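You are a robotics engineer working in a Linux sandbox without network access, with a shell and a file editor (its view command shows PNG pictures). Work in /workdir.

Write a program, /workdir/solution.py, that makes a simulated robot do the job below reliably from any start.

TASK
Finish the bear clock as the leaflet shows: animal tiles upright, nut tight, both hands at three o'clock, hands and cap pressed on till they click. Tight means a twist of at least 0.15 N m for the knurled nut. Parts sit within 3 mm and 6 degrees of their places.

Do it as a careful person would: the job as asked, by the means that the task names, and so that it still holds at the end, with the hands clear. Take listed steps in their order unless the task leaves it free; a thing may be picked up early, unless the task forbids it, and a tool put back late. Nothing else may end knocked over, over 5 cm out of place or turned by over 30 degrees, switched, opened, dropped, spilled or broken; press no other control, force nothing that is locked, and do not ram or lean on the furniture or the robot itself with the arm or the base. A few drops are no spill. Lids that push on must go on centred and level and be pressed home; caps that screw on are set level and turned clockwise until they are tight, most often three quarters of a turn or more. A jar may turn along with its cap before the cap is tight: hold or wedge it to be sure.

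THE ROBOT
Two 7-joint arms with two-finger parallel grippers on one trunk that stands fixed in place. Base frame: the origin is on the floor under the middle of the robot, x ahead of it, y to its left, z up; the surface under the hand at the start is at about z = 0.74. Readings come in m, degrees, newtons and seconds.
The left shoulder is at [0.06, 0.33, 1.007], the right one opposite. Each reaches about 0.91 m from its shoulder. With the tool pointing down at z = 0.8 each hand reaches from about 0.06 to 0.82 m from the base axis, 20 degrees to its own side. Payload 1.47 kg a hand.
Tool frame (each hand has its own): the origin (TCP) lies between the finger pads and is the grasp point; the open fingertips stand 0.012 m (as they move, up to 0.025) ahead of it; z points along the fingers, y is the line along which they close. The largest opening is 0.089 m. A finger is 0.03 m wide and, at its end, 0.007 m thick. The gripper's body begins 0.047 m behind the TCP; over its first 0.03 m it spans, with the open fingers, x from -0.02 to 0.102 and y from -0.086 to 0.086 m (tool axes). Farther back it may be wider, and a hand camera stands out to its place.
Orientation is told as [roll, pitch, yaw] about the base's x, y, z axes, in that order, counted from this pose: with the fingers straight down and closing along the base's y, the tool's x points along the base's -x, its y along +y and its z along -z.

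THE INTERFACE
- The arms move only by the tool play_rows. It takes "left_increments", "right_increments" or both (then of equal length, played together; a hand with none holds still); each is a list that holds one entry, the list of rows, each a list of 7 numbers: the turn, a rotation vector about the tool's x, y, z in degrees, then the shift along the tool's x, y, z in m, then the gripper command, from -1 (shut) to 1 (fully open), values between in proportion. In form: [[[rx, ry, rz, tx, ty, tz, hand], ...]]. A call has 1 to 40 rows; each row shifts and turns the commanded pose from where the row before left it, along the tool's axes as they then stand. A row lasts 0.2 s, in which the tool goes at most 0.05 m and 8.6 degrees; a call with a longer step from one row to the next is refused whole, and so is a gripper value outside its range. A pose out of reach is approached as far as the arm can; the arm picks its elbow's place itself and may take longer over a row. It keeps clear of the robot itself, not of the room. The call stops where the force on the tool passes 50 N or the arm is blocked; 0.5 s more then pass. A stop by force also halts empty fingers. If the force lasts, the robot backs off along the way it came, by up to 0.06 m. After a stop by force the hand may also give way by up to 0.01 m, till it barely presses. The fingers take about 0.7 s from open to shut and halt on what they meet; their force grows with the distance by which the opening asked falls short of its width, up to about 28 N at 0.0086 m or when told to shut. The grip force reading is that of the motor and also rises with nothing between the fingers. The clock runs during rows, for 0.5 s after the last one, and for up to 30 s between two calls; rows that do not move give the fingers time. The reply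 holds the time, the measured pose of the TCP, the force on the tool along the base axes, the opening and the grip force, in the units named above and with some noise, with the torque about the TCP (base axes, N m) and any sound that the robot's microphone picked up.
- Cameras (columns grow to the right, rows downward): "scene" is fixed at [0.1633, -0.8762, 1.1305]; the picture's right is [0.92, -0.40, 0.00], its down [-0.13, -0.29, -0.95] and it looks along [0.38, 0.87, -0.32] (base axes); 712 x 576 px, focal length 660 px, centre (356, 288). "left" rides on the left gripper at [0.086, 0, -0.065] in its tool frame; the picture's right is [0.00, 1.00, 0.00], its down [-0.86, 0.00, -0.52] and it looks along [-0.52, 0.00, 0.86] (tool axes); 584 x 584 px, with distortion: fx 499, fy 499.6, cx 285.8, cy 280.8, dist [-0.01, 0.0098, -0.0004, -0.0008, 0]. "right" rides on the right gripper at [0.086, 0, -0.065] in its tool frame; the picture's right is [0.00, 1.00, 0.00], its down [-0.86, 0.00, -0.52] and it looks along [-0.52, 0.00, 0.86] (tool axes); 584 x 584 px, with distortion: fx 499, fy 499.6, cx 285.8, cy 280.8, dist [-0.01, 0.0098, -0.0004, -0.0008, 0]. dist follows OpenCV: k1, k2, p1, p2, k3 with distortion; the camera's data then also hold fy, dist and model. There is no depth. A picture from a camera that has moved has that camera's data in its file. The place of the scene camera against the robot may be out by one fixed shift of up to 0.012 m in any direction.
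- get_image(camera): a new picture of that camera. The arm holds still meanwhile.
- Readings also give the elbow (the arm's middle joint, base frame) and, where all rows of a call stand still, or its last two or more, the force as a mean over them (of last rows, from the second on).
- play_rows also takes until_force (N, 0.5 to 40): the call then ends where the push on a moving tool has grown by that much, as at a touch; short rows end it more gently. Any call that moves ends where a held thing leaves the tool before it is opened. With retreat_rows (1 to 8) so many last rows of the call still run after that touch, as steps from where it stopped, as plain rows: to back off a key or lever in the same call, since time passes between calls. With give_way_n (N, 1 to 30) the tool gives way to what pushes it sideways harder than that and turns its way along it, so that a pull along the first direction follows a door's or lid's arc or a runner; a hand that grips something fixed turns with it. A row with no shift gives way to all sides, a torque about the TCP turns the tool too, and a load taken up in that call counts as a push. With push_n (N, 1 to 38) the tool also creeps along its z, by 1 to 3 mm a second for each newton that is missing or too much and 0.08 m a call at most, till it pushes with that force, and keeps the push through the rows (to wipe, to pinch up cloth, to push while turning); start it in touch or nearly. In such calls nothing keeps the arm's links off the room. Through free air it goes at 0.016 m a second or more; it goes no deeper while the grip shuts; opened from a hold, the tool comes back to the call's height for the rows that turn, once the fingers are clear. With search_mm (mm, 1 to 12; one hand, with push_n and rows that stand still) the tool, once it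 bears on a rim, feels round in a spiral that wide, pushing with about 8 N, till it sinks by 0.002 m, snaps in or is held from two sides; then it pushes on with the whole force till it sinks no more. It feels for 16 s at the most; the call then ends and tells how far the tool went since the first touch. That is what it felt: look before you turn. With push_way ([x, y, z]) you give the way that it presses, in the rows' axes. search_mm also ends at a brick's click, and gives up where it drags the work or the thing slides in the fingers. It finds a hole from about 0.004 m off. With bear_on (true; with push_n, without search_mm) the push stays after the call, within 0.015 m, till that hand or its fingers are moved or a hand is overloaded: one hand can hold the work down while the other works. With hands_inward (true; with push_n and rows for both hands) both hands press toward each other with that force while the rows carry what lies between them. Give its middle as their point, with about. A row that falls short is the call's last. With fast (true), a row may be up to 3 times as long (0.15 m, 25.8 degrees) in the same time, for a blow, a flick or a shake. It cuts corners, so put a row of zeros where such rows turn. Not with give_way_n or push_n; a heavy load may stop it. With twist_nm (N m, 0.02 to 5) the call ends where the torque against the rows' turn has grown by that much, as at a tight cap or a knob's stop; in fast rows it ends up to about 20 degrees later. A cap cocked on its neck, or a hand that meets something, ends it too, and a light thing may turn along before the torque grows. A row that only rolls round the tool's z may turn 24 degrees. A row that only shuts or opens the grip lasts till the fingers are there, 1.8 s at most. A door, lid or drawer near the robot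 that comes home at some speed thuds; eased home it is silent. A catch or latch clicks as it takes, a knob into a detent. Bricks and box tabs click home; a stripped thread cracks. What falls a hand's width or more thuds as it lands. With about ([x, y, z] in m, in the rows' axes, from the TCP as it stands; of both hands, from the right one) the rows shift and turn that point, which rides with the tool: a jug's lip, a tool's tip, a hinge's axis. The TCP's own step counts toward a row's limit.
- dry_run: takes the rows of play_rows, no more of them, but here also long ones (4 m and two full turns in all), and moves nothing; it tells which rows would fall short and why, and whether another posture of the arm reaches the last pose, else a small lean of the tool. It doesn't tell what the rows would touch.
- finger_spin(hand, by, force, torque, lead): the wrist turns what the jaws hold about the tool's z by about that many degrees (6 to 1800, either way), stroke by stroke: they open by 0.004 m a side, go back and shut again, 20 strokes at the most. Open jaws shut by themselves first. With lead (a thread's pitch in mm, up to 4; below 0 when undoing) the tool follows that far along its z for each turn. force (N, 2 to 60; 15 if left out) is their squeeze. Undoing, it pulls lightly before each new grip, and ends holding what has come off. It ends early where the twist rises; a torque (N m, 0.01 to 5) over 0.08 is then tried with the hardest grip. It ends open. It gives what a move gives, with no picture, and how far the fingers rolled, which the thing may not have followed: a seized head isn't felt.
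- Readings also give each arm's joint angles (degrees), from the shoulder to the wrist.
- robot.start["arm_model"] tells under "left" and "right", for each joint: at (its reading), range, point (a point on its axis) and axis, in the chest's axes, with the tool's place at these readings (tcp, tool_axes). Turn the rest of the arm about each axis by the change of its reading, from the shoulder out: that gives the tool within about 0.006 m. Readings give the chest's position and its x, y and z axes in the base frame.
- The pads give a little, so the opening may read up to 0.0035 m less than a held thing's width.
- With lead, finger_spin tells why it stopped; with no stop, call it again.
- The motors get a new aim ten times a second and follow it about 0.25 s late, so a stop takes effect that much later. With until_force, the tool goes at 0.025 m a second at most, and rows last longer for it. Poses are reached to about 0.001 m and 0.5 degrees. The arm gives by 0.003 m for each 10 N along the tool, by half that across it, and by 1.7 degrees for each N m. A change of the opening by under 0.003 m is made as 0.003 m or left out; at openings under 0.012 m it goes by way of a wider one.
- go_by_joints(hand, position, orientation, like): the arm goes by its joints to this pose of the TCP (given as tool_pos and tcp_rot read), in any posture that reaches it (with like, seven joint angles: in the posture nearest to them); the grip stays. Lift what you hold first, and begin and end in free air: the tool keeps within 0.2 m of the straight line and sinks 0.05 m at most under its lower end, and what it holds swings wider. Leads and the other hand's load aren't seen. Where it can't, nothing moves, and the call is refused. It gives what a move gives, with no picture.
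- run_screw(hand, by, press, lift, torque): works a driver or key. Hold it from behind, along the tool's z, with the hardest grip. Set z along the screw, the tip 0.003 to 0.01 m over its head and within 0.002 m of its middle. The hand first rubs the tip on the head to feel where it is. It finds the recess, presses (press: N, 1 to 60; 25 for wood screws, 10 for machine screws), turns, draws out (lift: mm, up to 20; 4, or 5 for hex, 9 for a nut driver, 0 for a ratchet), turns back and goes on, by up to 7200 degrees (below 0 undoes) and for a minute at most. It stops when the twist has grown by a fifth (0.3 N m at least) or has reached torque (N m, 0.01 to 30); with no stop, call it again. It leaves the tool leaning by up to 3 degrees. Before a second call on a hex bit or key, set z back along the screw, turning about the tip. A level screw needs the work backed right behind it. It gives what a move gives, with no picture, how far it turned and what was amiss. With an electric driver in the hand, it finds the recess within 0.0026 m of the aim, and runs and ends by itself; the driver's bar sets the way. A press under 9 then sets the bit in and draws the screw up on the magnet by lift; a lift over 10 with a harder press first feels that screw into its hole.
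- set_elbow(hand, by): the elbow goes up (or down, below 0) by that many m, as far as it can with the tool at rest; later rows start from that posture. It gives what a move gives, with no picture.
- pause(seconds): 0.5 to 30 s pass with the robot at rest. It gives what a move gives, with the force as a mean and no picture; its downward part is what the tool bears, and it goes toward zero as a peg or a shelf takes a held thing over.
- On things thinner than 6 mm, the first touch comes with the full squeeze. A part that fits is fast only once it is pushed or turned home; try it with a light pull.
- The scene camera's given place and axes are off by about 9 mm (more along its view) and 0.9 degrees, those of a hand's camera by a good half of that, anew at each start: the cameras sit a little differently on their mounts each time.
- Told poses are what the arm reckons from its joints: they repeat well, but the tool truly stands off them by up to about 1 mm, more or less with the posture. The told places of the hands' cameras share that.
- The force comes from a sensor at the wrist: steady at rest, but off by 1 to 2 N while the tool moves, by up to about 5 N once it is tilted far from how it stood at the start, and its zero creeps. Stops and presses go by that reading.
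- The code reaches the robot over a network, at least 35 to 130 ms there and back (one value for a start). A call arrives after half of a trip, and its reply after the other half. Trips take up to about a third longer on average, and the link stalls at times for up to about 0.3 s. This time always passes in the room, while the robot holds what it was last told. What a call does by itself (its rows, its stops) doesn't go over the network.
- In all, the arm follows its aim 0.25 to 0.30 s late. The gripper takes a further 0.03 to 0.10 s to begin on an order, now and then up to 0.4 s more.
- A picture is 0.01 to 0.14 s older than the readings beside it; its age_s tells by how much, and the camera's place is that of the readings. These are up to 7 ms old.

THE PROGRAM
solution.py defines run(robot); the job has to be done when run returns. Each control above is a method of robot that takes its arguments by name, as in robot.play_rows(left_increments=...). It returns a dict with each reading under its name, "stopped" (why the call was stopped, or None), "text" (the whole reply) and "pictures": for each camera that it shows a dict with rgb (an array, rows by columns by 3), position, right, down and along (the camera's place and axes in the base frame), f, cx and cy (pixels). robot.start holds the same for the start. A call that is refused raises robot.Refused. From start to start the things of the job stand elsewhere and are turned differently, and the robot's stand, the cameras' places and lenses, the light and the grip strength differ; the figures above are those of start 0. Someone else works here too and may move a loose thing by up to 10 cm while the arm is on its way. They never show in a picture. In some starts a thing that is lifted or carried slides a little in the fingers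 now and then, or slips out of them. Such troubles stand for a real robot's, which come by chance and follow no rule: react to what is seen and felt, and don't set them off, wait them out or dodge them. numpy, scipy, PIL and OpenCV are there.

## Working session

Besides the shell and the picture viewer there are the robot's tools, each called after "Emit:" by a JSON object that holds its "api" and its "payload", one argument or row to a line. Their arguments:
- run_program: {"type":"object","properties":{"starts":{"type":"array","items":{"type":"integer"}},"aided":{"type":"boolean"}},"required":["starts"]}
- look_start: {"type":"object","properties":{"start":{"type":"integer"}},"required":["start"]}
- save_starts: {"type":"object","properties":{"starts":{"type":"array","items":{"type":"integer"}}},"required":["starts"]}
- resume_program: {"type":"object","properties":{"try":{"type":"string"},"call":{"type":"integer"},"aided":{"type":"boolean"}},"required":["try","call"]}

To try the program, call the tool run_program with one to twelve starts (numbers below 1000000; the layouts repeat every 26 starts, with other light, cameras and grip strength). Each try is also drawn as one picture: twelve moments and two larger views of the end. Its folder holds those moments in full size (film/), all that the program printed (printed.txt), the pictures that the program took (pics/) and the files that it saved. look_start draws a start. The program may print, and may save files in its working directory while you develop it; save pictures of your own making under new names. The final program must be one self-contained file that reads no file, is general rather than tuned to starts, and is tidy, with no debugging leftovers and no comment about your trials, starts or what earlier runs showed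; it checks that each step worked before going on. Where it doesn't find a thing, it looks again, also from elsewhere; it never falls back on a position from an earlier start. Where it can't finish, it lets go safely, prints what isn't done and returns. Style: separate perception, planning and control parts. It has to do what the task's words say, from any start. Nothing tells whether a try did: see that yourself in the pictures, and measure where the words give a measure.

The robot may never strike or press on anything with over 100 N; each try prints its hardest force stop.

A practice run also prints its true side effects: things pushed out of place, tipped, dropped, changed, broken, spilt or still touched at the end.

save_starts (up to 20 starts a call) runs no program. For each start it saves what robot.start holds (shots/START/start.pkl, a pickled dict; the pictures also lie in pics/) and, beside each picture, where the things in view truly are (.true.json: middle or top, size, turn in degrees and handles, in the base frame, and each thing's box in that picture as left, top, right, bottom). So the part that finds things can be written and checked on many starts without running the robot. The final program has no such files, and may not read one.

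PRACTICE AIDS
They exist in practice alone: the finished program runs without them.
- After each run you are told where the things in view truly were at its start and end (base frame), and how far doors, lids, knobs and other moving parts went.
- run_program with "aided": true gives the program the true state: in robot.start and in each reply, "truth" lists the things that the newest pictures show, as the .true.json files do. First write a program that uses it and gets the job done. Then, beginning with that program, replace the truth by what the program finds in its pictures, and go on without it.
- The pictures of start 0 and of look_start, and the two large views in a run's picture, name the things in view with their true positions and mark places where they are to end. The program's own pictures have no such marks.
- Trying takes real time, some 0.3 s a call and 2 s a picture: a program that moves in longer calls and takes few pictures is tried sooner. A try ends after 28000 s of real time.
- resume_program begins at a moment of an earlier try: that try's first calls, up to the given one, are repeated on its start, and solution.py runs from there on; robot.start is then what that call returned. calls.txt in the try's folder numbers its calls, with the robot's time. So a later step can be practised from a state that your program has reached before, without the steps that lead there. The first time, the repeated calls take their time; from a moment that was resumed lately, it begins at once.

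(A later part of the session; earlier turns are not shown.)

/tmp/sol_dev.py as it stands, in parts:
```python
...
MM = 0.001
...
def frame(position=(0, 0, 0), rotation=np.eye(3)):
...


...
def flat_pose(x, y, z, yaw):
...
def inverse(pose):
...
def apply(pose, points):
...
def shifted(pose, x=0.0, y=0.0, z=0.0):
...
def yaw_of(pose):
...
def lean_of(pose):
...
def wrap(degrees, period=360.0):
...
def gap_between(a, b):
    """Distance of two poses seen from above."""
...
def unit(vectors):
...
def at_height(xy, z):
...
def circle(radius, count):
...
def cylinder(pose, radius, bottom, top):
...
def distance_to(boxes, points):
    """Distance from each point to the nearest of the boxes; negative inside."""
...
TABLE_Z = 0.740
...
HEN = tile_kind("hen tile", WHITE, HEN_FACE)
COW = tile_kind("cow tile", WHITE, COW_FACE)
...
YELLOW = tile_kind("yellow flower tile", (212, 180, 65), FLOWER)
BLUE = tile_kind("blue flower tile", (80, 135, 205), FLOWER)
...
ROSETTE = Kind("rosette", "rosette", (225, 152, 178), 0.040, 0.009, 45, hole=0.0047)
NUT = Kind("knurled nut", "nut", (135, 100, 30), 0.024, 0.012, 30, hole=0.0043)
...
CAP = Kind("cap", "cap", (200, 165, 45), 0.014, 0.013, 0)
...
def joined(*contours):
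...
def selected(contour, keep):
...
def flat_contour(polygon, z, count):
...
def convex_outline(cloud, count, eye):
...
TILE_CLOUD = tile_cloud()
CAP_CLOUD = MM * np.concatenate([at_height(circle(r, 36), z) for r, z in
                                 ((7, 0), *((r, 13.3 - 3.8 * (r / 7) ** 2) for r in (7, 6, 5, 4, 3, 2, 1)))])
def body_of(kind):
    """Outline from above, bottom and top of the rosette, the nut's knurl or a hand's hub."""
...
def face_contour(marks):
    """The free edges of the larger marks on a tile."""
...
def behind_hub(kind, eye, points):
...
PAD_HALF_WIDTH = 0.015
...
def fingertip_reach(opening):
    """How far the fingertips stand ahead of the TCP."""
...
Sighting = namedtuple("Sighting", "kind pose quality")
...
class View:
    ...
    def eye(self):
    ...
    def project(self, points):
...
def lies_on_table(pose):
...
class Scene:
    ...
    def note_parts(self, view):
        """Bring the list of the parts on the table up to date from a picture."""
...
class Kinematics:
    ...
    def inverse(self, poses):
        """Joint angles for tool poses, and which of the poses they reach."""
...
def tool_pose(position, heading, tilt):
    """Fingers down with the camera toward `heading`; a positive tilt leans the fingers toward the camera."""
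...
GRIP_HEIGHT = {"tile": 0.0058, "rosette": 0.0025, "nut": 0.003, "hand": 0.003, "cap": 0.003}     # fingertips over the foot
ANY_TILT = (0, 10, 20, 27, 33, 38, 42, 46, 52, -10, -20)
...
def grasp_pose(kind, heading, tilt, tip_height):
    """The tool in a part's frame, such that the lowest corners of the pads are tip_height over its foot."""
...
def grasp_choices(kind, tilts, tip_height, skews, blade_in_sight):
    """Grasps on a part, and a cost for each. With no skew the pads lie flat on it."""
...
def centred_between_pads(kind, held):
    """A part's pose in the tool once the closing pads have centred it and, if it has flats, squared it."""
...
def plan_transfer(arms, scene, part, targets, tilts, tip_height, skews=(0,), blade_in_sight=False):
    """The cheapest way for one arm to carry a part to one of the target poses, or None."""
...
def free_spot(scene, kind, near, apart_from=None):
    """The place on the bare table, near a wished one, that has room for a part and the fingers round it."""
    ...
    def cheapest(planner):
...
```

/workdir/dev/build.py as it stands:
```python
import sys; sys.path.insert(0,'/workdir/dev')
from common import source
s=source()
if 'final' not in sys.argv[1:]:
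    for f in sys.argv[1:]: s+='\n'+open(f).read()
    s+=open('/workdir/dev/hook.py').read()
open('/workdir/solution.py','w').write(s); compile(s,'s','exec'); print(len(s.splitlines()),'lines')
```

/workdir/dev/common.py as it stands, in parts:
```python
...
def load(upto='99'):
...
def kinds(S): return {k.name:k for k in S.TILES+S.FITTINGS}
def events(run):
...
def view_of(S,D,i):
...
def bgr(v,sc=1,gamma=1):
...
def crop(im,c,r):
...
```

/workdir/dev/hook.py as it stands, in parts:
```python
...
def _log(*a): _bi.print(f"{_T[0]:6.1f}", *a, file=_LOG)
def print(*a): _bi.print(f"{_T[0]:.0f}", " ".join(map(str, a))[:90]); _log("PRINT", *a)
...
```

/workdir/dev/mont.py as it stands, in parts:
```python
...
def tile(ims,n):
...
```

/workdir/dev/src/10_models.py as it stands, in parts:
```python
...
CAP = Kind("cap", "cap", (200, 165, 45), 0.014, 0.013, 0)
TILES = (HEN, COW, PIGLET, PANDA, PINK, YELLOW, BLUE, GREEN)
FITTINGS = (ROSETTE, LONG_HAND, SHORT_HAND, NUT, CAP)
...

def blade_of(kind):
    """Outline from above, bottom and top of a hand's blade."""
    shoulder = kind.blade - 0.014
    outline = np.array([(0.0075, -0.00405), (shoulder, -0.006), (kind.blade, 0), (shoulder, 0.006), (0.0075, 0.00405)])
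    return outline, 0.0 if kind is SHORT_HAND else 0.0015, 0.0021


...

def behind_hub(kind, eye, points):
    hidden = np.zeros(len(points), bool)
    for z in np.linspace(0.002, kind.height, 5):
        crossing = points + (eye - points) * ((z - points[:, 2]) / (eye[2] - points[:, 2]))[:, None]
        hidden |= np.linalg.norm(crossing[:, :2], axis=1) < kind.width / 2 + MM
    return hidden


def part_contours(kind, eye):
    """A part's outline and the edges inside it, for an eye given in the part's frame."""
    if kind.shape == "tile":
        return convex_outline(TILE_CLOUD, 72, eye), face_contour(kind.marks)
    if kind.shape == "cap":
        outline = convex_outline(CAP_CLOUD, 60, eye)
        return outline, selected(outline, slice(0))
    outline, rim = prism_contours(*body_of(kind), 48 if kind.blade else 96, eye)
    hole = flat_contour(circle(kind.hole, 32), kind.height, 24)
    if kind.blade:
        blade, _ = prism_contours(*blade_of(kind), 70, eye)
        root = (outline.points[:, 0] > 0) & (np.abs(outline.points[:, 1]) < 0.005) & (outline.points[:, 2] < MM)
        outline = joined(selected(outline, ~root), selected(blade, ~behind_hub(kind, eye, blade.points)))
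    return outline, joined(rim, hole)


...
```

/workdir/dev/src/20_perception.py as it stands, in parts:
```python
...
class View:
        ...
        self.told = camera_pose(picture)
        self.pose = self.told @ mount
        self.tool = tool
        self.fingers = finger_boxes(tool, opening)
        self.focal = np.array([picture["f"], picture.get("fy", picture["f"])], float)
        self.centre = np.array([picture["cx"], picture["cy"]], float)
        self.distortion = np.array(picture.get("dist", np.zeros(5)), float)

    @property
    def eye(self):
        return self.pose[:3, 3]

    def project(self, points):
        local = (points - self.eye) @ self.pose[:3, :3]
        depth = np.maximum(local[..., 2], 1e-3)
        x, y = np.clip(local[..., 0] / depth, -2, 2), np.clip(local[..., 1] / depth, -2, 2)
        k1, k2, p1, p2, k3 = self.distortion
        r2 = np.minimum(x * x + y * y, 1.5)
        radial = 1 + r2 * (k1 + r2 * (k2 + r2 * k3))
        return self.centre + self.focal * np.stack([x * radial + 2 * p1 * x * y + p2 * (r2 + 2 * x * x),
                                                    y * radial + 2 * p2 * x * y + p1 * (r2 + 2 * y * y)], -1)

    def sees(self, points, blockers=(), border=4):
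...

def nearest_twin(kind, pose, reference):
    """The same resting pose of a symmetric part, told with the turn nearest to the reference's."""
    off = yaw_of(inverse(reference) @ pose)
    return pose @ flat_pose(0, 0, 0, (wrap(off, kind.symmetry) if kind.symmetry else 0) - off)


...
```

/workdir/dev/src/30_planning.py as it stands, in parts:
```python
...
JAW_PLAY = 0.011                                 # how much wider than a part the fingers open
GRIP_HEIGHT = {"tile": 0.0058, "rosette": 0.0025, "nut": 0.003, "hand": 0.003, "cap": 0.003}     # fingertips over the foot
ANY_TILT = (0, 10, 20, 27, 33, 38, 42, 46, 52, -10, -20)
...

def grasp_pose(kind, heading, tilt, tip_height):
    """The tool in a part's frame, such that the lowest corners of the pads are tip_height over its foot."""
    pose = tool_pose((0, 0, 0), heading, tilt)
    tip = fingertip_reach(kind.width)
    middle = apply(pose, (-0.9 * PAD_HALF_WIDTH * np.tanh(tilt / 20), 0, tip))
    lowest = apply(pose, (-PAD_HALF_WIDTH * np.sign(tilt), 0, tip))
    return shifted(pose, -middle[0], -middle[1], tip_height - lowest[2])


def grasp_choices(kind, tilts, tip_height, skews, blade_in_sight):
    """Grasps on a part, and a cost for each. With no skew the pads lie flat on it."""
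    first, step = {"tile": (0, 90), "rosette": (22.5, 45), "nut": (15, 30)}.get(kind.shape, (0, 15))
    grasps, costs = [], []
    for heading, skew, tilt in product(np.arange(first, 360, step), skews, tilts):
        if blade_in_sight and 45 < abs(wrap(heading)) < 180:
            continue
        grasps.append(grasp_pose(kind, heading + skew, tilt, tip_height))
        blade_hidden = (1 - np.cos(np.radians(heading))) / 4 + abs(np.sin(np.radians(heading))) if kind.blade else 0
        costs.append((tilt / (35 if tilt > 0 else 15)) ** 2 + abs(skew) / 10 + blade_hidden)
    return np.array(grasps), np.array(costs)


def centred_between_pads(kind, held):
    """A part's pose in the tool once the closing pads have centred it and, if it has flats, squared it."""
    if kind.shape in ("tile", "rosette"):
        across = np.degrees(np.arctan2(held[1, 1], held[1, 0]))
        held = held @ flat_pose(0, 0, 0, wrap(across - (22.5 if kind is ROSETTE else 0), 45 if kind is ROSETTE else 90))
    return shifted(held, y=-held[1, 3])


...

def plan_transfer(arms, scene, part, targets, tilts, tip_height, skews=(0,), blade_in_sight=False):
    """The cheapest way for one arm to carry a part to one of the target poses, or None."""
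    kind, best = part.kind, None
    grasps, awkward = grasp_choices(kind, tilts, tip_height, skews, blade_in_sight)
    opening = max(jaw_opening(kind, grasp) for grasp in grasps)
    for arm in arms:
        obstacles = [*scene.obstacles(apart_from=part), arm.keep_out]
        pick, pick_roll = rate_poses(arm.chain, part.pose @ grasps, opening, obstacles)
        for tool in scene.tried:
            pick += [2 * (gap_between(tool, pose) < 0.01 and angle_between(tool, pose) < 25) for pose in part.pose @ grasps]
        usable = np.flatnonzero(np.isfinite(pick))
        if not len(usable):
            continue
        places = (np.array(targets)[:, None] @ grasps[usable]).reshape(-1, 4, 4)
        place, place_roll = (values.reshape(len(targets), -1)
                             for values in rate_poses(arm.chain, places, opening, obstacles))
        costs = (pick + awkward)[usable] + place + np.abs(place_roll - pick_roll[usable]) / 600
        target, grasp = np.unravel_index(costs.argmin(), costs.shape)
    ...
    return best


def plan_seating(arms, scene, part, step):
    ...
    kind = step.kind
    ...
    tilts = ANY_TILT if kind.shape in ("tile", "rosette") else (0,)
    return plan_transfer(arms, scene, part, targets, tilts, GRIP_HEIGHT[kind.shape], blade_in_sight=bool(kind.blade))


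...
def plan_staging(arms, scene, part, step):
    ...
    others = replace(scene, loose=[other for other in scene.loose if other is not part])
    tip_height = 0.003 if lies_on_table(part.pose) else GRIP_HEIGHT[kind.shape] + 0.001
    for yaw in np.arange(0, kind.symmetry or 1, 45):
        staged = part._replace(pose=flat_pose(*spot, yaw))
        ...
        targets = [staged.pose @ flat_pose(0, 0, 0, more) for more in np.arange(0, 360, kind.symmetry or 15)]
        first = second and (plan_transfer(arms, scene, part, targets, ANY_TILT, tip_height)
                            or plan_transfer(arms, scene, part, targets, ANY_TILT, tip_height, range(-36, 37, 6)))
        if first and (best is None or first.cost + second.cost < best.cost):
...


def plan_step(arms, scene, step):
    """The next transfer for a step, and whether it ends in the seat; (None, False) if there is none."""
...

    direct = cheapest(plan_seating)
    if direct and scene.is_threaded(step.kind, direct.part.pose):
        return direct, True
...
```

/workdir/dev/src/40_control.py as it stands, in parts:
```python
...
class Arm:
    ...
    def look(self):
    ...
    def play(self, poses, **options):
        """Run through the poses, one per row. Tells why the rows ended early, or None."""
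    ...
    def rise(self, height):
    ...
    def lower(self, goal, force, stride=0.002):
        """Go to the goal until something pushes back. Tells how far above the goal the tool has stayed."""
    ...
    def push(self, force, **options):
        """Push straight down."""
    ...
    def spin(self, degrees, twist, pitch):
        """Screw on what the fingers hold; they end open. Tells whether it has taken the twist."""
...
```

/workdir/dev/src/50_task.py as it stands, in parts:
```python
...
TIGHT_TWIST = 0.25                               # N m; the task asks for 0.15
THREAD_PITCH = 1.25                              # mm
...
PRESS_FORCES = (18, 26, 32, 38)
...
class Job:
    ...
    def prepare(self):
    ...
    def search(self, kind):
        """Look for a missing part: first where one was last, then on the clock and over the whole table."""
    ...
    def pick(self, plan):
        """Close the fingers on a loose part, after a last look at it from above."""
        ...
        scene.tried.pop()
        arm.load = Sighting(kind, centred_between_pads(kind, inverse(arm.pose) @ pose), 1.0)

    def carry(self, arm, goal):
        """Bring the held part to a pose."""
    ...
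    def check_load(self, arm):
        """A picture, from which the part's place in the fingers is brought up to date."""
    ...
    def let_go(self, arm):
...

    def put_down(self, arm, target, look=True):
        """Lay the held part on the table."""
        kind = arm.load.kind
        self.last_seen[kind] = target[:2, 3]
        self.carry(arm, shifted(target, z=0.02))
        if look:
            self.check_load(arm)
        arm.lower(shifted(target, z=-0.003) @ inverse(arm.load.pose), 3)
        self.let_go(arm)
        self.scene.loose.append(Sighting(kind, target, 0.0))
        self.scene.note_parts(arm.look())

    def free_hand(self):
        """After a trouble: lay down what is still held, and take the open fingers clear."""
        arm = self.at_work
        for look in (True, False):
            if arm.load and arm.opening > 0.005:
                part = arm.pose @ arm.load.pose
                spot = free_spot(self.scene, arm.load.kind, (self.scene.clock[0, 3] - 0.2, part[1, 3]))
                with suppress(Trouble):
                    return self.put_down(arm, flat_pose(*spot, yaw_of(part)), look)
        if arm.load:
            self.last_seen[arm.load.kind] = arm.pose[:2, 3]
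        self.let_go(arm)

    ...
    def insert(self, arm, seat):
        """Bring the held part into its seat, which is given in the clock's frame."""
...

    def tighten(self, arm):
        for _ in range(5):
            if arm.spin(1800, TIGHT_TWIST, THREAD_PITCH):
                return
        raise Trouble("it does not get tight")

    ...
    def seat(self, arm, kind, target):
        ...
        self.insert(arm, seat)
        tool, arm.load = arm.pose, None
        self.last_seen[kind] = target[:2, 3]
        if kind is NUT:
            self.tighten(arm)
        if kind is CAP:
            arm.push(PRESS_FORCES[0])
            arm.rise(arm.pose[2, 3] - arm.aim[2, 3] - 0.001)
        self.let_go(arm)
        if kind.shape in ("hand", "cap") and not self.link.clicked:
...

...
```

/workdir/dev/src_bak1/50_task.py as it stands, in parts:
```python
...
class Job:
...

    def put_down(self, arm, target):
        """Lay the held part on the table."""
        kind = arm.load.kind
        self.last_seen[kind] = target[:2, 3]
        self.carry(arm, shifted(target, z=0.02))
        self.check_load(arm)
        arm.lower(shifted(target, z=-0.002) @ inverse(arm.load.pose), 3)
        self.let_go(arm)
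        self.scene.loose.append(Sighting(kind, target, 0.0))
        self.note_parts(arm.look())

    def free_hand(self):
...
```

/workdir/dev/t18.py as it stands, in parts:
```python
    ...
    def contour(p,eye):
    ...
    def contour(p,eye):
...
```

View /workdir/out/a.png

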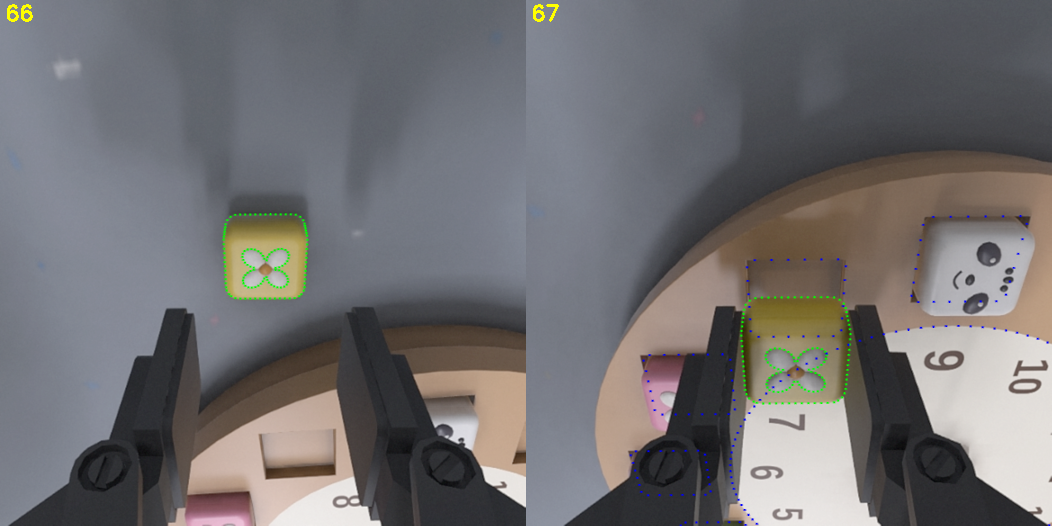

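```bash
cd /workdir && grep -l "left the tool" runs/*/log.txt | while read f; do grep -B2 "left the tool" $f | grep -E "play|go_by" | sed -E 's/J \[[^]]*\]//; s/F \[[^]]*\] Mz [-0-9.]*//' | cut -c1-110 | sed "s#^#$(echo $f | cut -c6-16) #"; done | grep -B1 "stopped in" | grep -v '^--' | head -50; ls runs | wc -l
```

```text
015_start0/  543.4 #243 r play_r 5 {'push_n': 26} [634.2   8.7 826.3]  w 0.0094  {'heard': 'snap'} 
015_start0/  544.4 #244 r play_r 3  [632.4   8.2 851.3]  w 0.0079   stopped in row 3 (right hand): the held thing left the
015_start10  579.8 #280 r play_r 5 {'push_n': 26} [634.6  59.7 827.5]  w 0.0094  {'heard': 'snap'} 
015_start10  581.0 #281 r play_r 3  [633.1  58.6 848.1]  w 0.0079   stopped in row 2 (right hand): the held thing left the
015_start11  634.2 #314 r play_r 5 {'push_n': 26} [583.9  59.6 827.3]  w 0.0092  {'heard': 'snap'} 
015_start11  635.5 #315 r play_r 3  [582.9  58.9 852.6]  w 0.008   stopped in row 3 (right hand): the held thing left the 
015_start12  499.4 #233 r play_r 5 {'push_n': 26} [632.1  59.4 827.4]  w 0.0093  {'heard': 'snap'} 
015_start12  500.4 #234 r play_r 3  [630.3  57.4 849.4]  w 0.008   stopped in row 3 (right hand): the held thing left the 
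015_start2/  508.9 #244 r play_r 5 {'push_n': 26} [633.8  58.1 826.8]  w 0.0091  {'heard': 'snap'} 
015_start2/  509.9 #245 r play_r 3  [631.8  57.1 850. ]  w 0.008   stopped in row 3 (right hand): the held thing left the 
015_start4/  576.7 #288 l play_r 5 {'push_n': 26} [682.4 109.6 826.7]  w 0.0096  {'heard': 'snap'} 
015_start4/  577.9 #289 l play_r 3  [681.8 108.8 851.6]  w 0.0079   stopped in row 3 (left hand): the held thing left the 
015_start6/  585.8 #273 l play_r 5 {'push_n': 26} [684.2 108.8 827. ]  w 0.0099  {'heard': 'snap'} 
015_start6/  587.0 #274 l play_r 3  [682.7 109.3 851.4]  w 0.0079   stopped in row 3 (left hand): the held thing left the 
015_start7/  582.2 #285 r play_r 5 {'push_n': 26} [684.2 -42.9 825.3]  w 0.0092  {'heard': 'snap'} 
015_start7/  583.1 #286 r play_r 3  [681.6 -44.  847.7]  w 0.008   stopped in row 3 (right hand): the held thing left the 
015_start8/  603.6 #290 l play_r 5 {'push_n': 26} [683.8  57.5 827. ]  w 0.0096  {'heard': 'snap'} 
015_start8/  605.1 #291 l play_r 3  [682.2  57.6 851.7]  w 0.0081   stopped in row 3 (left hand): the held thing left the 
015_start9/  550.7 #258 r play_r 1  [ 632.8 -396.6  767.1]  w 0.0157   
015_start9/  552.7 #259 r play_r 23  [ 632.2 -291.9  779.3]  w 0.0   stopped in row 8 (right hand): the held thing left th
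015_start9/  624.2 #303 r play_r 5 {'push_n': 26} [633.4 -40.6 826.6]  w 0.0048  {'heard': 'snap'} 
015_start9/  625.4 #304 r play_r 3  [633.7 -39.9 849.7]  w 0.008   stopped in row 2 (right hand): the held thing left the 
016_start0/   90.8 #50 r play_r 5 {'push_n': 26} [634.2   7.3 826.2]  w 0.0094  {'heard': 'snap'}  
016_start0/   91.9 #51 r play_r 3  [631.    6.7 848.5]  w 0.0079   stopped in row 3 (right hand): the held thing left the 
016_start3/   91.9 #52 r play_r 5 {'push_n': 26} [633.7 -40.9 826.8]  w 0.0097  {'heard': 'snap'}  
016_start3/   92.9 #53 r play_r 3  [631.2 -40.8 852. ]  w 0.008   stopped in row 3 (right hand): the held thing left the t
016_start4/   86.2 #50 l play_r 5 {'push_n': 26} [683.8 107.3 826.7]  w 0.0096  {'heard': 'snap'}  
016_start4/   87.1 #51 l play_r 3  [680.4 108.4 848. ]  w 0.0079   stopped in row 2 (left hand): the held thing left the t
016_start6/  123.5 #65 l play_r 5 {'push_n': 26} [684.1 109.5 827.1]  w 0.0099  {'heard': 'snap'}  
016_start6/  124.6 #66 l play_r 3  [681.4 110.4 850.1]  w 0.0079   stopped in row 3 (left hand): the held thing left the t
016_start7/   92.3 #50 r play_r 5 {'until_force': 3} [683.5 -42.8 826.9]  w 0.008   stopped in row 5 (right hand): TOUCHon
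016_start7/   93.9 #51 r play_r 5 {'push_n': 18} [684.4 -42.6 826.3]  w 0.0092    
016_start7/   95.4 #52 r play_r 5 {'push_n': 26} [684.4 -42.4 825.5]  w 0.0083  {'heard': 'snap'} stopped in row 5 (right 
016_start7/  139.4 #81 r play_r 5 {'until_force': 3} [682.7 -42.7 837.3]  w 0.008   stopped in row 5 (right hand): TOUCHon
016_start7/  141.0 #82 r play_r 5 {'push_n': 18} [682.8 -42.4 836. ]  w 0.0088  {'heard': 'snap'}  
016_start7/  141.9 #83 r play_r 3  [682.6 -42.4 862.1]  w 0.008   stopped in row 3 (right hand): the held thing left the t
019_start39  641.6 #271 r play_r 5 {'push_n': 26} [683.  -89.2 827.9]  w 0.0093  {'heard': 'snap'} 
019_start39  642.9 #272 r play_r 3  [681.2 -90.4 856.4]  w 0.0077   stopped in row 3 (right hand): the held thing left the
019_start40  564.8 #255 r play_r 5 {'push_n': 32} [631.5 -37.9 827.4]  w 0.0039  {'heard': 'snap'} 
019_start40  566.0 #256 r play_r 3  [632.1 -39.7 860.5]  w 0.0081   stopped in row 3 (right hand): the held thing left the
019_start41  536.2 #250 r play_r 5 {'push_n': 26} [634.3  59.8 827.1]  w 0.0092  {'heard': 'snap'} 
019_start41  537.5 #251 r play_r 3  [632.4  59.6 855.8]  w 0.0081   stopped in row 3 (right hand): the held thing left the
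019_start42  504.6 #234 r play_r 5 {'push_n': 26} [584.5  59.5 826.9]  w 0.0092  {'heard': 'snap'} 
019_start42  505.8 #235 r play_r 3  [582.3  59.5 852.7]  w 0.008   stopped in row 2 (right hand): the held thing left the 
019_start43   90.6 #53 l play_r 1  [560.1 283.5 767.9]  w 0.0248   
019_start43   92.5 #54 l play_r 22  [577.5 201.6 795.4]  w 0.0   stopped in row 7 (left hand): the held thing left the too
019_start44  570.7 #271 r play_r 5 {'until_force': 3} [633.4 -40.1 828.2]  w 0.008   stopped in row 5 (right hand): TOUCHo
019_start44  572.3 #272 r play_r 5 {'push_n': 18} [634.3 -40.  828.1]  w 0.0092   
019_start44  573.7 #273 r play_r 5 {'push_n': 26} [634.7 -40.1 827.3]  w 0.0084  {'heard': 'snap'} stopped in row 4 (right
019_start45  683.0 #303 r play_r 5 {'push_n': 26} [683.9 -92.8 827. ]  w 0.0095  {'heard': 'snap'} 
58
```

```bash
cd /workdir && python - <<'EOF'
import glob,re
for f in sorted(glob.glob('runs/01[5-9]_*/log.txt')):
    L=open(f).read().splitlines(); out=[]
    for i,l in enumerate(L):
        m=re.search(r'held (short|long) hand \[(.*?)\] q([\d.]+)',l)
        if m:
            w=[re.search(r' w ([\d.]+)',x).group(1) for x in L[max(0,i-5):i] if ' w ' in x][-2:]
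            nxt=[x for x in L[i+1:i+16] if 'SEATED' in x][:1]
            y=re.search(r'\[(.*?)\]',nxt[0]).group(1).split()[-1] if nxt else '-'
            out.append(f"{m.group(1)[0]} w{'/'.join(f'{float(x)*1e3:.1f}' for x in w)} h{m.group(2).split()[-1]} s{y}")
    if out: print(f[5:16],' | '.join(out)[:170])
EOF
cat dev/h.py | head -20
```

```text
015_start0/ s w15.8/15.8 h0.61 s-0.06
015_start10 s w15.8/15.8 h-0.63 s- | s w15.8/15.8 h-0.01 s- | s w15.8/15.8 h-0.03 s- | s w15.8/15.8 h-0.09 s-0.03
015_start11 s w15.9/15.9 h-0.52 s- | s w15.9/15.9 h-0.03 s0.03
015_start12 s w16.0/16.0 h-0.3 s-0.02
015_start2/ s w16.1/16.1 h0.52 s-0.22
015_start4/ s w15.8/15.8 h-1.11 s- | s w15.8/15.8 h-0.16 s- | s w15.8/15.8 h0.07 s- | s w15.8/15.8 h-0.14 s- | s w15.8/15.8 h0.09 s- | s w15.8/15.8 h-0.02 s- | s w15.8/15.8 h-0.03 s-
015_start5/ s w16.0/16.0 h0.44 s- | s w16.0/16.0 h-0.02 s0.37 | l w15.6/15.6 h-0.03 s- | l w16.0/16.0 h-0.13 s0.09
015_start6/ s w15.8/15.8 h-0.58 s- | s w15.8/15.8 h0.85 s- | s w15.8/15.8 h-0.03 s- | s w15.8/15.8 h0.01 s- | s w15.8/15.8 h-0.02 s0.55
015_start7/ s w16.0/16.0 h-0.41 s- | s w16.0/16.0 h-0.01 s-0.54
015_start8/ s w15.9/15.9 h-0.11 s- | s w15.9/15.9 h-1.07 s0.14
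015_start9/ s w15.7/14.7 h-5.5 s- | s w14.7/14.7 h-0.04 s- | s w14.7/14.7 h-0.16 s- | s w14.7/14.7 h-0.03 s0.17
016_start0/ s w15.8/15.8 h1.09 s0.01 | l w15.5/15.5 h0.27 s0.51
016_start2/ s w16.1/16.1 h0.98 s-0.49 | l w16.1/16.1 h0.45 s- | l w16.1/16.1 h1.02 s-0.5
016_start3/ s w16.0/16.0 h-0.34 s0.75 | l w16.0/16.0 h-0.36 s-0.31
016_start4/ s w15.8/15.8 h-0.21 s0.15 | l w15.8/15.8 h-0.66 s- | l w15.8/15.8 h-0.73 s-1.01
016_start6/ s w15.8/15.8 h-0.68 s- | s w15.8/15.8 h1. s0.72 | l w15.8/15.8 h0.19 s- | l w15.8/15.8 h0.3 s0.27
016_start7/ s w16.0/16.0 h-0. s-0.11 | l w16.0/16.0 h0.28 s-1.65
018_start14 s w16.1/15.6 h1.35 s-0.64 | l w15.6/15.6 h0.94 s-2.03
019_start39 s w16.1/15.5 h-11.43 s-0.1 | l w16.1/16.1 h0.14 s-0.09
019_start40 s w16.0/16.0 h-0.36 s-0.38 | l w15.7/15.7 h0.6 s0.45
019_start41 s w15.9/15.9 h-1.22 s0.08 | l w15.9/15.9 h-1.15 s-0.38
019_start42 s w16.1/16.1 h-0.8 s-0.31 | l w16.1/16.1 h-0.77 s-1.04
019_start44 s w16.0/16.0 h0.71 s0.2 | l w15.3/15.3 h1.73 s6.66
019_start45 s w16.1/16.1 h0.93 s0.29 | l w16.1/16.1 h0.42 s0.22
019_start46 s w16.0/16.0 h1.13 s0.11 | l w16.0/16.0 h0.95 s1.35
019_start47 s w16.0/16.0 h0.44 s0.22 | l w16.0/16.0 h-0.61 s-1.99
019_start48 s w16.1/16.1 h-1.01 s0.26 | l w16.1/16.1 h0.96 s0.19
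019_start49 s w16.1/16.1 h-0.07 s0.31 | l w16.1/16.1 h-0.22 s-0.22
019_start50 s w16.0/16.0 h-0.35 s0.12 | l w16.0/16.0 h0.13 s1.55
# h.py run cols i1 i2 ... : crops round the held part, raw + overlay
from common import *
S=load('30'); K=kinds(S); D=events(sys.argv[1]); ims=[]
for a in sys.argv[3:]:
    i=int(a); v=view_of(S,D,i); f=[f for f in D['ev'][i]['fits'] if f[0] in('held','part')][0]
    im=bgr(v,1.5,.8); draw(S,im,v,K[f[1]],f[2],sc=1.5); c=v.project(f[2][:3,3])*1.5
    im=crop(im,c,150).copy(); cv2.putText(im,f'{i} {f[3]:.2f}',(5,20),0,.6,(0,255,255),2); ims.append(im)
cv2.imwrite('out/a.png',tile(ims,int(sys.argv[2])))
```

```bash
cd /workdir && cat > dev/t25.py <<'EOF'
from common import *
S=load('30'); K=kinds(S)
for run in sorted(glob.glob('runs/01[89]_start*')):
    D=events(run); out=[]
    for i,e in enumerate(D['ev']):
        for f in e['fits']:
            if f[0]=='held' and ('hand' in f[1]):
                g=S.inverse(f[4]); h=S.inverse(S.inverse(e['tool'])@f[2])
                out.append(f"{f[1][0]} #{i} plan {S.yaw_of(g):.0f} fit {S.yaw_of(h):.1f} tilt {np.degrees(np.arcsin(g[2,0])):.0f} w{e['opening']*1e3:.1f}")
    print(run[5:],' | '.join(out))
EOF
python dev/t25.py; python - <<'EOF'
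import sys; sys.path.insert(0,'/workdir/dev')
from common import *
S=load('30'); ims=[]
for run,idx in (('runs/019_start44',(73,74)),('runs/019_start46',(78,79))):
    D=events(run)
    for i in idx:
        v=view_of(S,D,i); f=[f for f in D['ev'][i]['fits'] if f[0] in('held','part')][0]
        sc=3; ims.append(crop(bgr(v,sc,.7),v.project(S.apply(f[2],(0.004,0,.005)))*sc,140).copy())
cv2.imwrite('/workdir/out/a.png',tile(ims,4))
EOF
```

```text
018_start14 s #80 plan 0 fit -1.3 tilt 0 w15.6 | l #115 plan 15 fit 14.0 tilt 0 w15.6
019_start39 s #71 plan 180 fit -168.6 tilt -0 w15.5 | l #75 plan -0 fit -0.3 tilt 0 w16.1
019_start40 s #64 plan 0 fit 0.4 tilt -0 w16.0 | l #68 plan 15 fit 14.4 tilt -0 w15.7
019_start41 s #59 plan 0 fit 1.2 tilt 0 w15.9 | l #63 plan 0 fit 1.3 tilt 0 w15.9
019_start42 s #57 plan 0 fit 0.9 tilt -0 w16.1 | l #61 plan -45 fit -44.1 tilt 0 w16.1
019_start43 
019_start44 s #69 plan 0 fit -0.6 tilt -0 w16.0 | l #73 plan 30 fit 28.4 tilt 0 w15.3
019_start45 s #79 plan 0 fit -0.9 tilt 0 w16.1 | l #83 plan -0 fit -0.6 tilt 0 w16.1
019_start46 s #74 plan -0 fit -1.2 tilt 0 w16.0 | l #78 plan 0 fit -0.9 tilt 0 w16.0
019_start47 s #57 plan 0 fit -0.3 tilt 0 w16.0 | l #61 plan -45 fit -44.2 tilt 0 w16.0
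019_start48 s #62 plan 0 fit 1.3 tilt 0 w16.1 | l #66 plan 0 fit -0.9 tilt 0 w16.1
019_start49 s #83 plan -0 fit 0.0 tilt 0 w16.1 | l #87 plan 0 fit 0.4 tilt 0 w16.1
019_start50 s #66 plan -0 fit 0.2 tilt -0 w16.0 | l #70 plan -0 fit -0.2 tilt 0 w16.0
```

View /workdir/out/a.png

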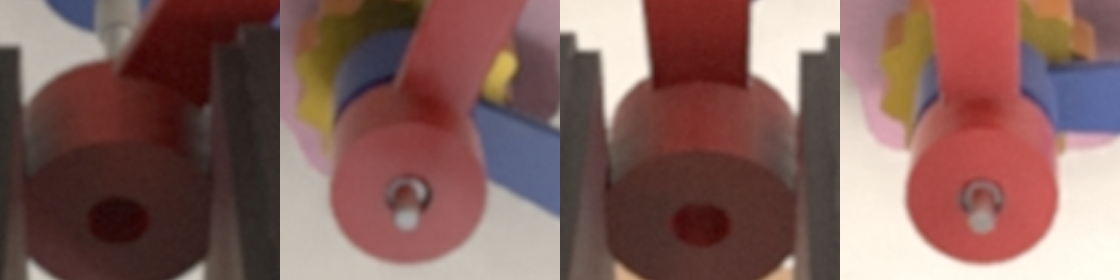

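```bash
cd /workdir && cp -r dev/src dev/src_bak2 && sed -n '/^def search_outline/,/^def fit_part/p' dev/src/20_perception.py; cat dev/x3.py; python - <<'EOF'
import sys; sys.path.insert(0,'/workdir/dev')
from common import *
S=load('30'); D=events('runs/019_start43'); ims=[]
for i in (18,19,20,21):
    v=view_of(S,D,i); sc=5
    ims.append(crop(bgr(v,sc,.6),v.project(np.array([.558,.252,.752]))*sc,170).copy())
cv2.imwrite('/workdir/out/a.png',tile(ims,4))
EOF
```

```text
def search_outline(view, mask, kind, place, reach):
    """The pose near a place at which a part's outline best encloses its colour in `mask`."""
    best = Sighting(kind, place, -1.0)
    shifts = at_height(grid(*[np.arange(-reach, reach + 1e-6, 0.0012)] * 2).reshape(-1, 2), 0)
    moved = view.project(apply(place, shifts)) - view.project(place[:3, 3])
    band = 0.0016 * view.pixels_per_metre(place[:3, 3])
    for yaw in np.arange(0, max(kind.symmetry, 1), 4):
        pose = place @ flat_pose(0, 0, 0, yaw) @ frame((-0.4 * kind.blade, 0, 0))
        outline, _ = part_contours(kind, apply(inverse(pose), view.eye))
        pixels, normals = view.trace(outline, pose)
        pixels = pixels + moved[:, None]
        scores = (sample(mask, pixels - band * normals) - sample(mask, pixels + band * normals)).mean(1)
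        if scores.max() > best.quality:
            best = Sighting(kind, shifted(pose, *(place[:3, :3] @ shifts[scores.argmax()])), float(scores.max()))
    return best


def fit_part(view, kind, guess, spread, blockers=(), reach=0.0015, axes=np.eye(4)):
LEAFLET_STEPS = LEAFLET_STEPS[-3:]
```

View /workdir/out/a.png

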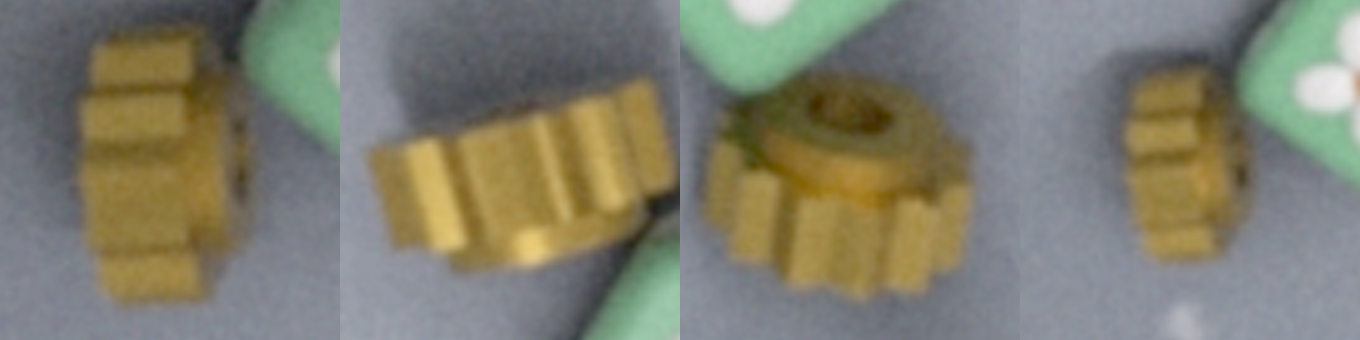

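```bash
cd /workdir && cat > /tmp/p1.py <<'EOF'
import re
def sub(path, old, new):
    s=open(path).read(); assert s.count(old)==1,(path,s.count(old),old[:60]); open(path,'w').write(s.replace(old,new))
M,P,PL,C,T=[f'/workdir/dev/src/{n}.py' for n in('10_models','20_perception','30_planning','40_control','50_task')]
EOF
cat > /tmp/e.py <<'EOF'
exec(open('/tmp/p1.py').read())
# ---- models
sub(M,'''def blade_of(kind):''','''def cloud_of(kind):
    """Points on the skin of a part's body."""
    if kind.shape in ("tile", "cap"):
        return CAP_CLOUD if kind is CAP else TILE_CLOUD
    outline, bottom, top = body_of(kind)
    foot = circle(NUT_BOSS, 48) if kind is NUT else outline
    return np.concatenate([at_height(foot, 0), at_height(outline, bottom), at_height(outline, top)])


def blade_of(kind):''')
sub(M,'''def behind_hub(kind, eye, points):
    hidden = np.zeros(len(points), bool)
    for z in np.linspace(0.002, kind.height, 5):
        crossing = points + (eye - points) * ((z - points[:, 2]) / (eye[2] - points[:, 2]))[:, None]
        hidden |= np.linalg.norm(crossing[:, :2], axis=1) < kind.width / 2 + MM
    return hidden


def part_contours(kind, eye):
    """A part's outline and the edges inside it, for an eye given in the part's frame."""
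    if kind.shape == "tile":
        return convex_outline(TILE_CLOUD, 72, eye), face_contour(kind.marks)
    if kind.shape == "cap":
        outline = convex_outline(CAP_CLOUD, 60, eye)
        return outline, selected(outline, slice(0))
''','''def unhidden(contour, eye, *drums):
    """The stretches of a contour that no drum (radius, bottom, top) round the z axis hides from the eye."""
    rays = contour.points[:, None] + unit(eye - contour.points)[:, None] * np.arange(MM, 0.025, MM)[:, None]
    return selected(contour, distance_to([cylinder(frame(), *drum) for drum in drums], rays).min(1) > 0)


def fallen_nut_contour(eye):
    knurl, bottom, top = body_of(NUT)
    rims = [flat_contour(knurl, z, 96) for z in (bottom, top)] + [flat_contour(circle(NUT_BOSS, 48), 0, 60)]
    rims += [flat_contour(circle(NUT.hole, 32), z, 24) for z in (0, top)]
    return unhidden(joined(*rims), eye, (0.011, bottom, top), (NUT_BOSS, 0, top))


def part_contours(kind, eye):
    """A part's outline and the edges inside it, for an eye given in the part's frame."""
    from_above = eye[2] - kind.height > 0.2 * np.linalg.norm(eye)
    if kind.shape in ("tile", "cap"):
        outline = convex_outline(cloud_of(kind), 72, eye)
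        return outline, face_contour(kind.marks) if kind.marks and from_above else selected(outline, slice(0))
    if kind is NUT and not from_above:
        return convex_outline(cloud_of(kind), 24, eye), fallen_nut_contour(eye)
''')
sub(M,'''selected(blade, ~behind_hub(kind, eye, blade.points)))''','''unhidden(blade, eye, (kind.width / 2 + MM, 0.002, kind.height)))''')
sub(M,'''TILES = (HEN,''','''NUT_BOSS = 0.0087                                # radius of the collar under the knurl
TILES = (HEN,''')
sub(M,'''    @property
    def radius(self):''','''    @property
    def flats(self):
        """The first heading at which the pads lie flat on it, and the step to the next; a hand's hub has eight."""
        return {"tile": (0, 90), "rosette": (22.5, 45), "hand": (22.5, 45), "nut": (15, 30), "cap": (0, 15)}[self.shape]

    @property
    def radius(self):''')

# ---- planning
sub(PL,'''GRIP_HEIGHT = {"tile": 0.0058, "rosette": 0.0025, "nut": 0.003, "hand": 0.003, "cap": 0.003} ''','''GRIP_HEIGHT = {"tile": 0.0058, "rosette": 0.0025, "nut": 0.003, "hand": 0.0038, "cap": 0.003}''')
sub(PL,'''def grasp_pose(kind, heading, tilt, tip_height):
    """The tool in a part's frame, such that the lowest corners of the pads are tip_height over its foot."""
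    pose = tool_pose((0, 0, 0), heading, tilt)
    tip = fingertip_reach(kind.width)
    middle = apply(pose, (-0.9 * PAD_HALF_WIDTH * np.tanh(tilt / 20), 0, tip))
''','''def grasp_pose(kind, heading, tilt, tip_height, along_pad):
    """The tool with the lowest corners of its pads tip_height over the origin's level, which lies under along_pad."""
    pose = tool_pose((0, 0, 0), heading, tilt)
    tip = fingertip_reach(kind.width)
    middle = apply(pose, (along_pad, 0, tip))
''')
sub(PL,'''def grasp_choices(kind, tilts, tip_height, skews, blade_in_sight):
    """Grasps on a part, and a cost for each. With no skew the pads lie flat on it."""
    first, step = {"tile": (0, 90), "rosette": (22.5, 45), "nut": (15, 30)}.get(kind.shape, (0, 15))
    grasps, costs = [], []
    for heading, skew, tilt in product(np.arange(first, 360, step), skews, tilts):
        if blade_in_sight and 45 < abs(wrap(heading)) < 180:
            continue
        grasps.append(grasp_pose(kind, heading + skew, tilt, tip_height))
''','''def grasp_choices(kind, tilts, tip_height, skews=(0,)):
    """Grasps on an upright part, and a cost for each. With no skew the pads lie flat on it."""
    grasps, costs = [], []
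    for heading, skew, tilt in product(np.arange(kind.flats[0], 360, kind.flats[1]), skews, tilts):
        grasps.append(grasp_pose(kind, heading + skew, tilt, tip_height, -0.9 * PAD_HALF_WIDTH * np.tanh(tilt / 20)))
''')
sub(PL,'''def centred_between_pads(kind, held):
    """A part's pose in the tool once the closing pads have centred it and, if it has flats, squared it."""
    if kind.shape in ("tile", "rosette"):
        across = np.degrees(np.arctan2(held[1, 1], held[1, 0]))
        held = held @ flat_pose(0, 0, 0, wrap(across - (22.5 if kind is ROSETTE else 0), 45 if kind is ROSETTE else 90))
''','''def centred_between_pads(kind, held, opening):
    """A part's pose in the tool once the closing pads have centred it and, if they got that far, squared it."""
    if kind.shape in ("tile", "rosette", "hand") and opening < kind.width + 0.0015:
        across = np.degrees(np.arctan2(held[1, 1], held[1, 0]))
        held = held @ flat_pose(0, 0, 0, wrap(across - kind.flats[0], kind.flats[1]))
''')
sub(PL,'''def plan_transfer(arms, scene, part, targets, tilts, tip_height, skews=(0,), blade_in_sight=False):
    """The cheapest way for one arm to carry a part to one of the target poses, or None."""
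    kind, best = part.kind, None
    grasps, awkward = grasp_choices(kind, tilts, tip_height, skews, blade_in_sight)
''','''def plan_transfer(arms, scene, part, targets, grasps, awkward):
    """The cheapest way for one arm to carry a part to one of the target poses by one of the grasps, or None."""
    kind, best = part.kind, None
''')
sub(PL,'''targets, tilts, GRIP_HEIGHT[kind.shape], blade_in_sight=bool(kind.blade))''','''targets, *grasp_choices(kind, tilts, GRIP_HEIGHT[kind.shape]))''')
sub(PL,'''    tip_height = 0.003 if lies_on_table(part.pose) else GRIP_HEIGHT[kind.shape] + 0.001
''','''    tip_height = min(GRIP_HEIGHT[kind.shape], 0.0038) if lies_on_table(part.pose) else GRIP_HEIGHT[kind.shape] + 0.001
    square, skewed = (grasp_choices(kind, ANY_TILT, tip_height, skews) for skews in ((0,), range(-36, 37, 6)))
''')
sub(PL,'''(plan_transfer(arms, scene, part, targets, ANY_TILT, tip_height)
                            or plan_transfer(arms, scene, part, targets, ANY_TILT, tip_height, range(-36, 37, 6)))''','''(plan_transfer(arms, scene, part, targets, *square)
                            or plan_transfer(arms, scene, part, targets, *skewed))''')
sub(PL,'''def plan_step(arms, scene, step):''','''def plan_righting(arms, scene, part):
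    """A transfer that tips a fallen part far enough to topple from its back onto its side, or from there onto its foot."""
    kind, cloud = part.kind, apply(part.pose, cloud_of(part.kind))
    under = frame((*apply(part.pose, (0, 0, kind.height / 2))[:2], cloud[:, 2].min()))
    spot = free_spot(scene, kind, (scene.clock[0, 3] - 0.2, np.clip(part.pose[1, 3], -0.2, 0.2)), part)
    if lean_of(part.pose) < 135:
        headings, first, last, along_pad = [np.degrees(np.arctan2(part.pose[1, 2], part.pose[0, 2]))], 0, 58, -0.009
    else:
        headings, first, last, along_pad = yaw_of(part.pose) + np.arange(kind.flats[0], 360, kind.flats[1]), -16, 62, 0
    plans = []
    for heading, more in product(headings, (0, 8, 16)):
        grasp = inverse(part.pose) @ under @ grasp_pose(kind, heading, first + more, 0.0015, along_pad)
        tools = [frame(spot) @ grasp_pose(kind, outward, last + more, 0.0015, along_pad) for outward in range(-90, 91, 15)]
        sunk = TABLE_Z - apply(tools[0] @ inverse(grasp), cloud_of(kind))[:, 2].min()
        targets = [shifted(tool, z=max(sunk, 0)) @ inverse(grasp) for tool in tools]
        plans.append(plan_transfer(arms, scene, part, targets, grasp[None], more / 4))
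    return min(filter(None, plans), key=lambda plan: plan.cost, default=None)


def plan_step(arms, scene, step):''')
sub(PL,'''    direct = cheapest(plan_seating)
''','''    for part in scene.loose:
        if part.kind is step.kind and has_fallen_over(part.pose):
            return plan_righting(arms, scene, part), False
    direct = cheapest(plan_seating)
''')
sub(P,'''def nearest_twin(''','''def has_fallen_over(pose):
    return lean_of(pose) > 45


def nearest_twin(''')
sub(T,'''inverse(arm.pose) @ pose), 1.0)''','''inverse(arm.pose) @ pose, arm.opening), 1.0)''')
sub(T,'''    def put_down(self, arm, target, look=True):
        """Lay the held part on the table."""
        kind = arm.load.kind
        self.last_seen[kind] = target[:2, 3]
        self.carry(arm, shifted(target, z=0.02))
        if look:
            self.check_load(arm)
        arm.lower(shifted(target, z=-0.003) @ inverse(arm.load.pose), 3)
        self.let_go(arm)
        self.scene.loose.append(Sighting(kind, target, 0.0))
        self.scene.note_parts(arm.look())
''','''    def put_down(self, arm, target):
        """Lay the held part on the table, and see where it lies."""
        kind = arm.load.kind
        self.last_seen[kind] = target[:2, 3]
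        self.carry(arm, shifted(target, z=0.02))
        with suppress(Trouble):
            self.check_load(arm)
        arm.lower(shifted(target, z=-0.002) @ inverse(arm.load.pose), 3)
        self.let_go(arm)
        self.scene.note_parts(arm.look())
''')
sub(T,'''        for look in (True, False):
            if arm.load and arm.opening > 0.005:
                part = arm.pose @ arm.load.pose
                spot = free_spot(self.scene, arm.load.kind, (self.scene.clock[0, 3] - 0.2, part[1, 3]))
                with suppress(Trouble):
                    return self.put_down(arm, flat_pose(*spot, yaw_of(part)), look)
''','''        if arm.load and arm.opening > 0.005:
            part = arm.pose @ arm.load.pose
            spot = free_spot(self.scene, arm.load.kind, (self.scene.clock[0, 3] - 0.2, part[1, 3]))
            target = frame(spot, part[:3, :3]) if has_fallen_over(part) else flat_pose(*spot, yaw_of(part))
            with suppress(Trouble):
                return self.put_down(arm, resting(arm.load.kind, target, TABLE_Z))
''')
sub(P,'''def has_fallen_over(pose):''','''def resting(kind, pose, level):
    """The pose, raised or lowered until the part touches a level."""
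    return shifted(pose, z=level - apply(pose, cloud_of(kind))[:, 2].min())


def has_fallen_over(pose):''')
sub(T,'''    def tighten(self, arm):
        for _ in range(5):
            if arm.spin(1800, TIGHT_TWIST, THREAD_PITCH):
                return
''','''    def tighten(self, arm, lowest):
        """Screw the nut down. Each bout starts no lower than `lowest`, which keeps the fingertips off the rosette."""
        for _ in range(6):
            if arm.spin(1800, TIGHT_TWIST, THREAD_PITCH):
                return
            if arm.pose[2, 3] < lowest - MM:
                arm.rise(lowest - arm.pose[2, 3])
''')
sub(T,'''        tool, arm.load = arm.pose, None
        self.last_seen[kind] = target[:2, 3]
        if kind is NUT:
            self.tighten(arm)
        if kind is CAP:
            arm.push(PRESS_FORCES[0])
            arm.rise(arm.pose[2, 3] - arm.aim[2, 3] - 0.001)
''','''        tool, home, arm.load = arm.pose, target @ inverse(arm.load.pose), None
        self.last_seen[kind] = target[:2, 3]
        if kind is NUT:
            self.tighten(arm, home[2, 3] + 0.003)
        if kind is CAP:
            arm.push(PRESS_FORCES[0])
        if kind.shape in ("hand", "cap"):
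            arm.aim = shifted(arm.aim, z=arm.pose[2, 3] - arm.aim[2, 3])
            arm.play([arm.aim])
''')
EOF
python /tmp/e.py && cat > dev/x4.py <<'EOF'
# experiment: tip upright parts onto their sides, take pictures
def _tip(self, kind, n):
    sc = self.scene
    self.search(kind)
    part = [p for p in sc.loose if p.kind is kind][0]
    spot = free_spot(sc, kind, (sc.clock[0, 3] - 0.2 - 0.07 * (n % 2), -0.2 + 0.08 * n), part)
    plans = []
    for heading in np.arange(kind.flats[0], 360, kind.flats[1]):
        grasp = grasp_pose(kind, heading, -16, 0.0015, 0)
        tools = [frame(spot) @ grasp_pose(kind, o, 62, 0.0015, 0) for o in range(-90, 91, 15)]
        sunk = TABLE_Z - apply(tools[0] @ inverse(grasp), cloud_of(kind))[:, 2].min()
        plans.append(plan_transfer(self.arms, sc, part, [shifted(t, z=max(sunk, 0)) @ inverse(grasp) for t in tools], grasp[None], 0))
    plan = min(filter(None, plans), key=lambda p: p.cost, default=None)
    if plan is None: print(kind.name, "no plan"); return
    self.pick(plan); self.put_down(plan.arm, plan.target)
    _log("TIPPED", kind.name, plan.target[:3, 3], plan.target[:3, 2], plan.cost)
    sc.loose = [p for p in sc.loose if gap_between(p.pose, plan.target) > .02] + [Sighting(kind, plan.target, 0)]
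    for h in (0, 80, -80): self.view_of(plan.arm, plan.target[:3, 3], 0.24, h, 15)
def _jr(self):
    self.prepare()
    for n, kind in enumerate((HEN, BLUE, NUT, CAP, COW, YELLOW)):
        try: _tip(self, kind, n)
        except Trouble as t: print(kind.name, t); self.free_hand()
Job.run = _jr
EOF
python dev/build.py dev/x4.py && python dev/lint.py | grep -v -E "unused local|long lines"
```

```text
1892 lines
unused globals ['_look']
```

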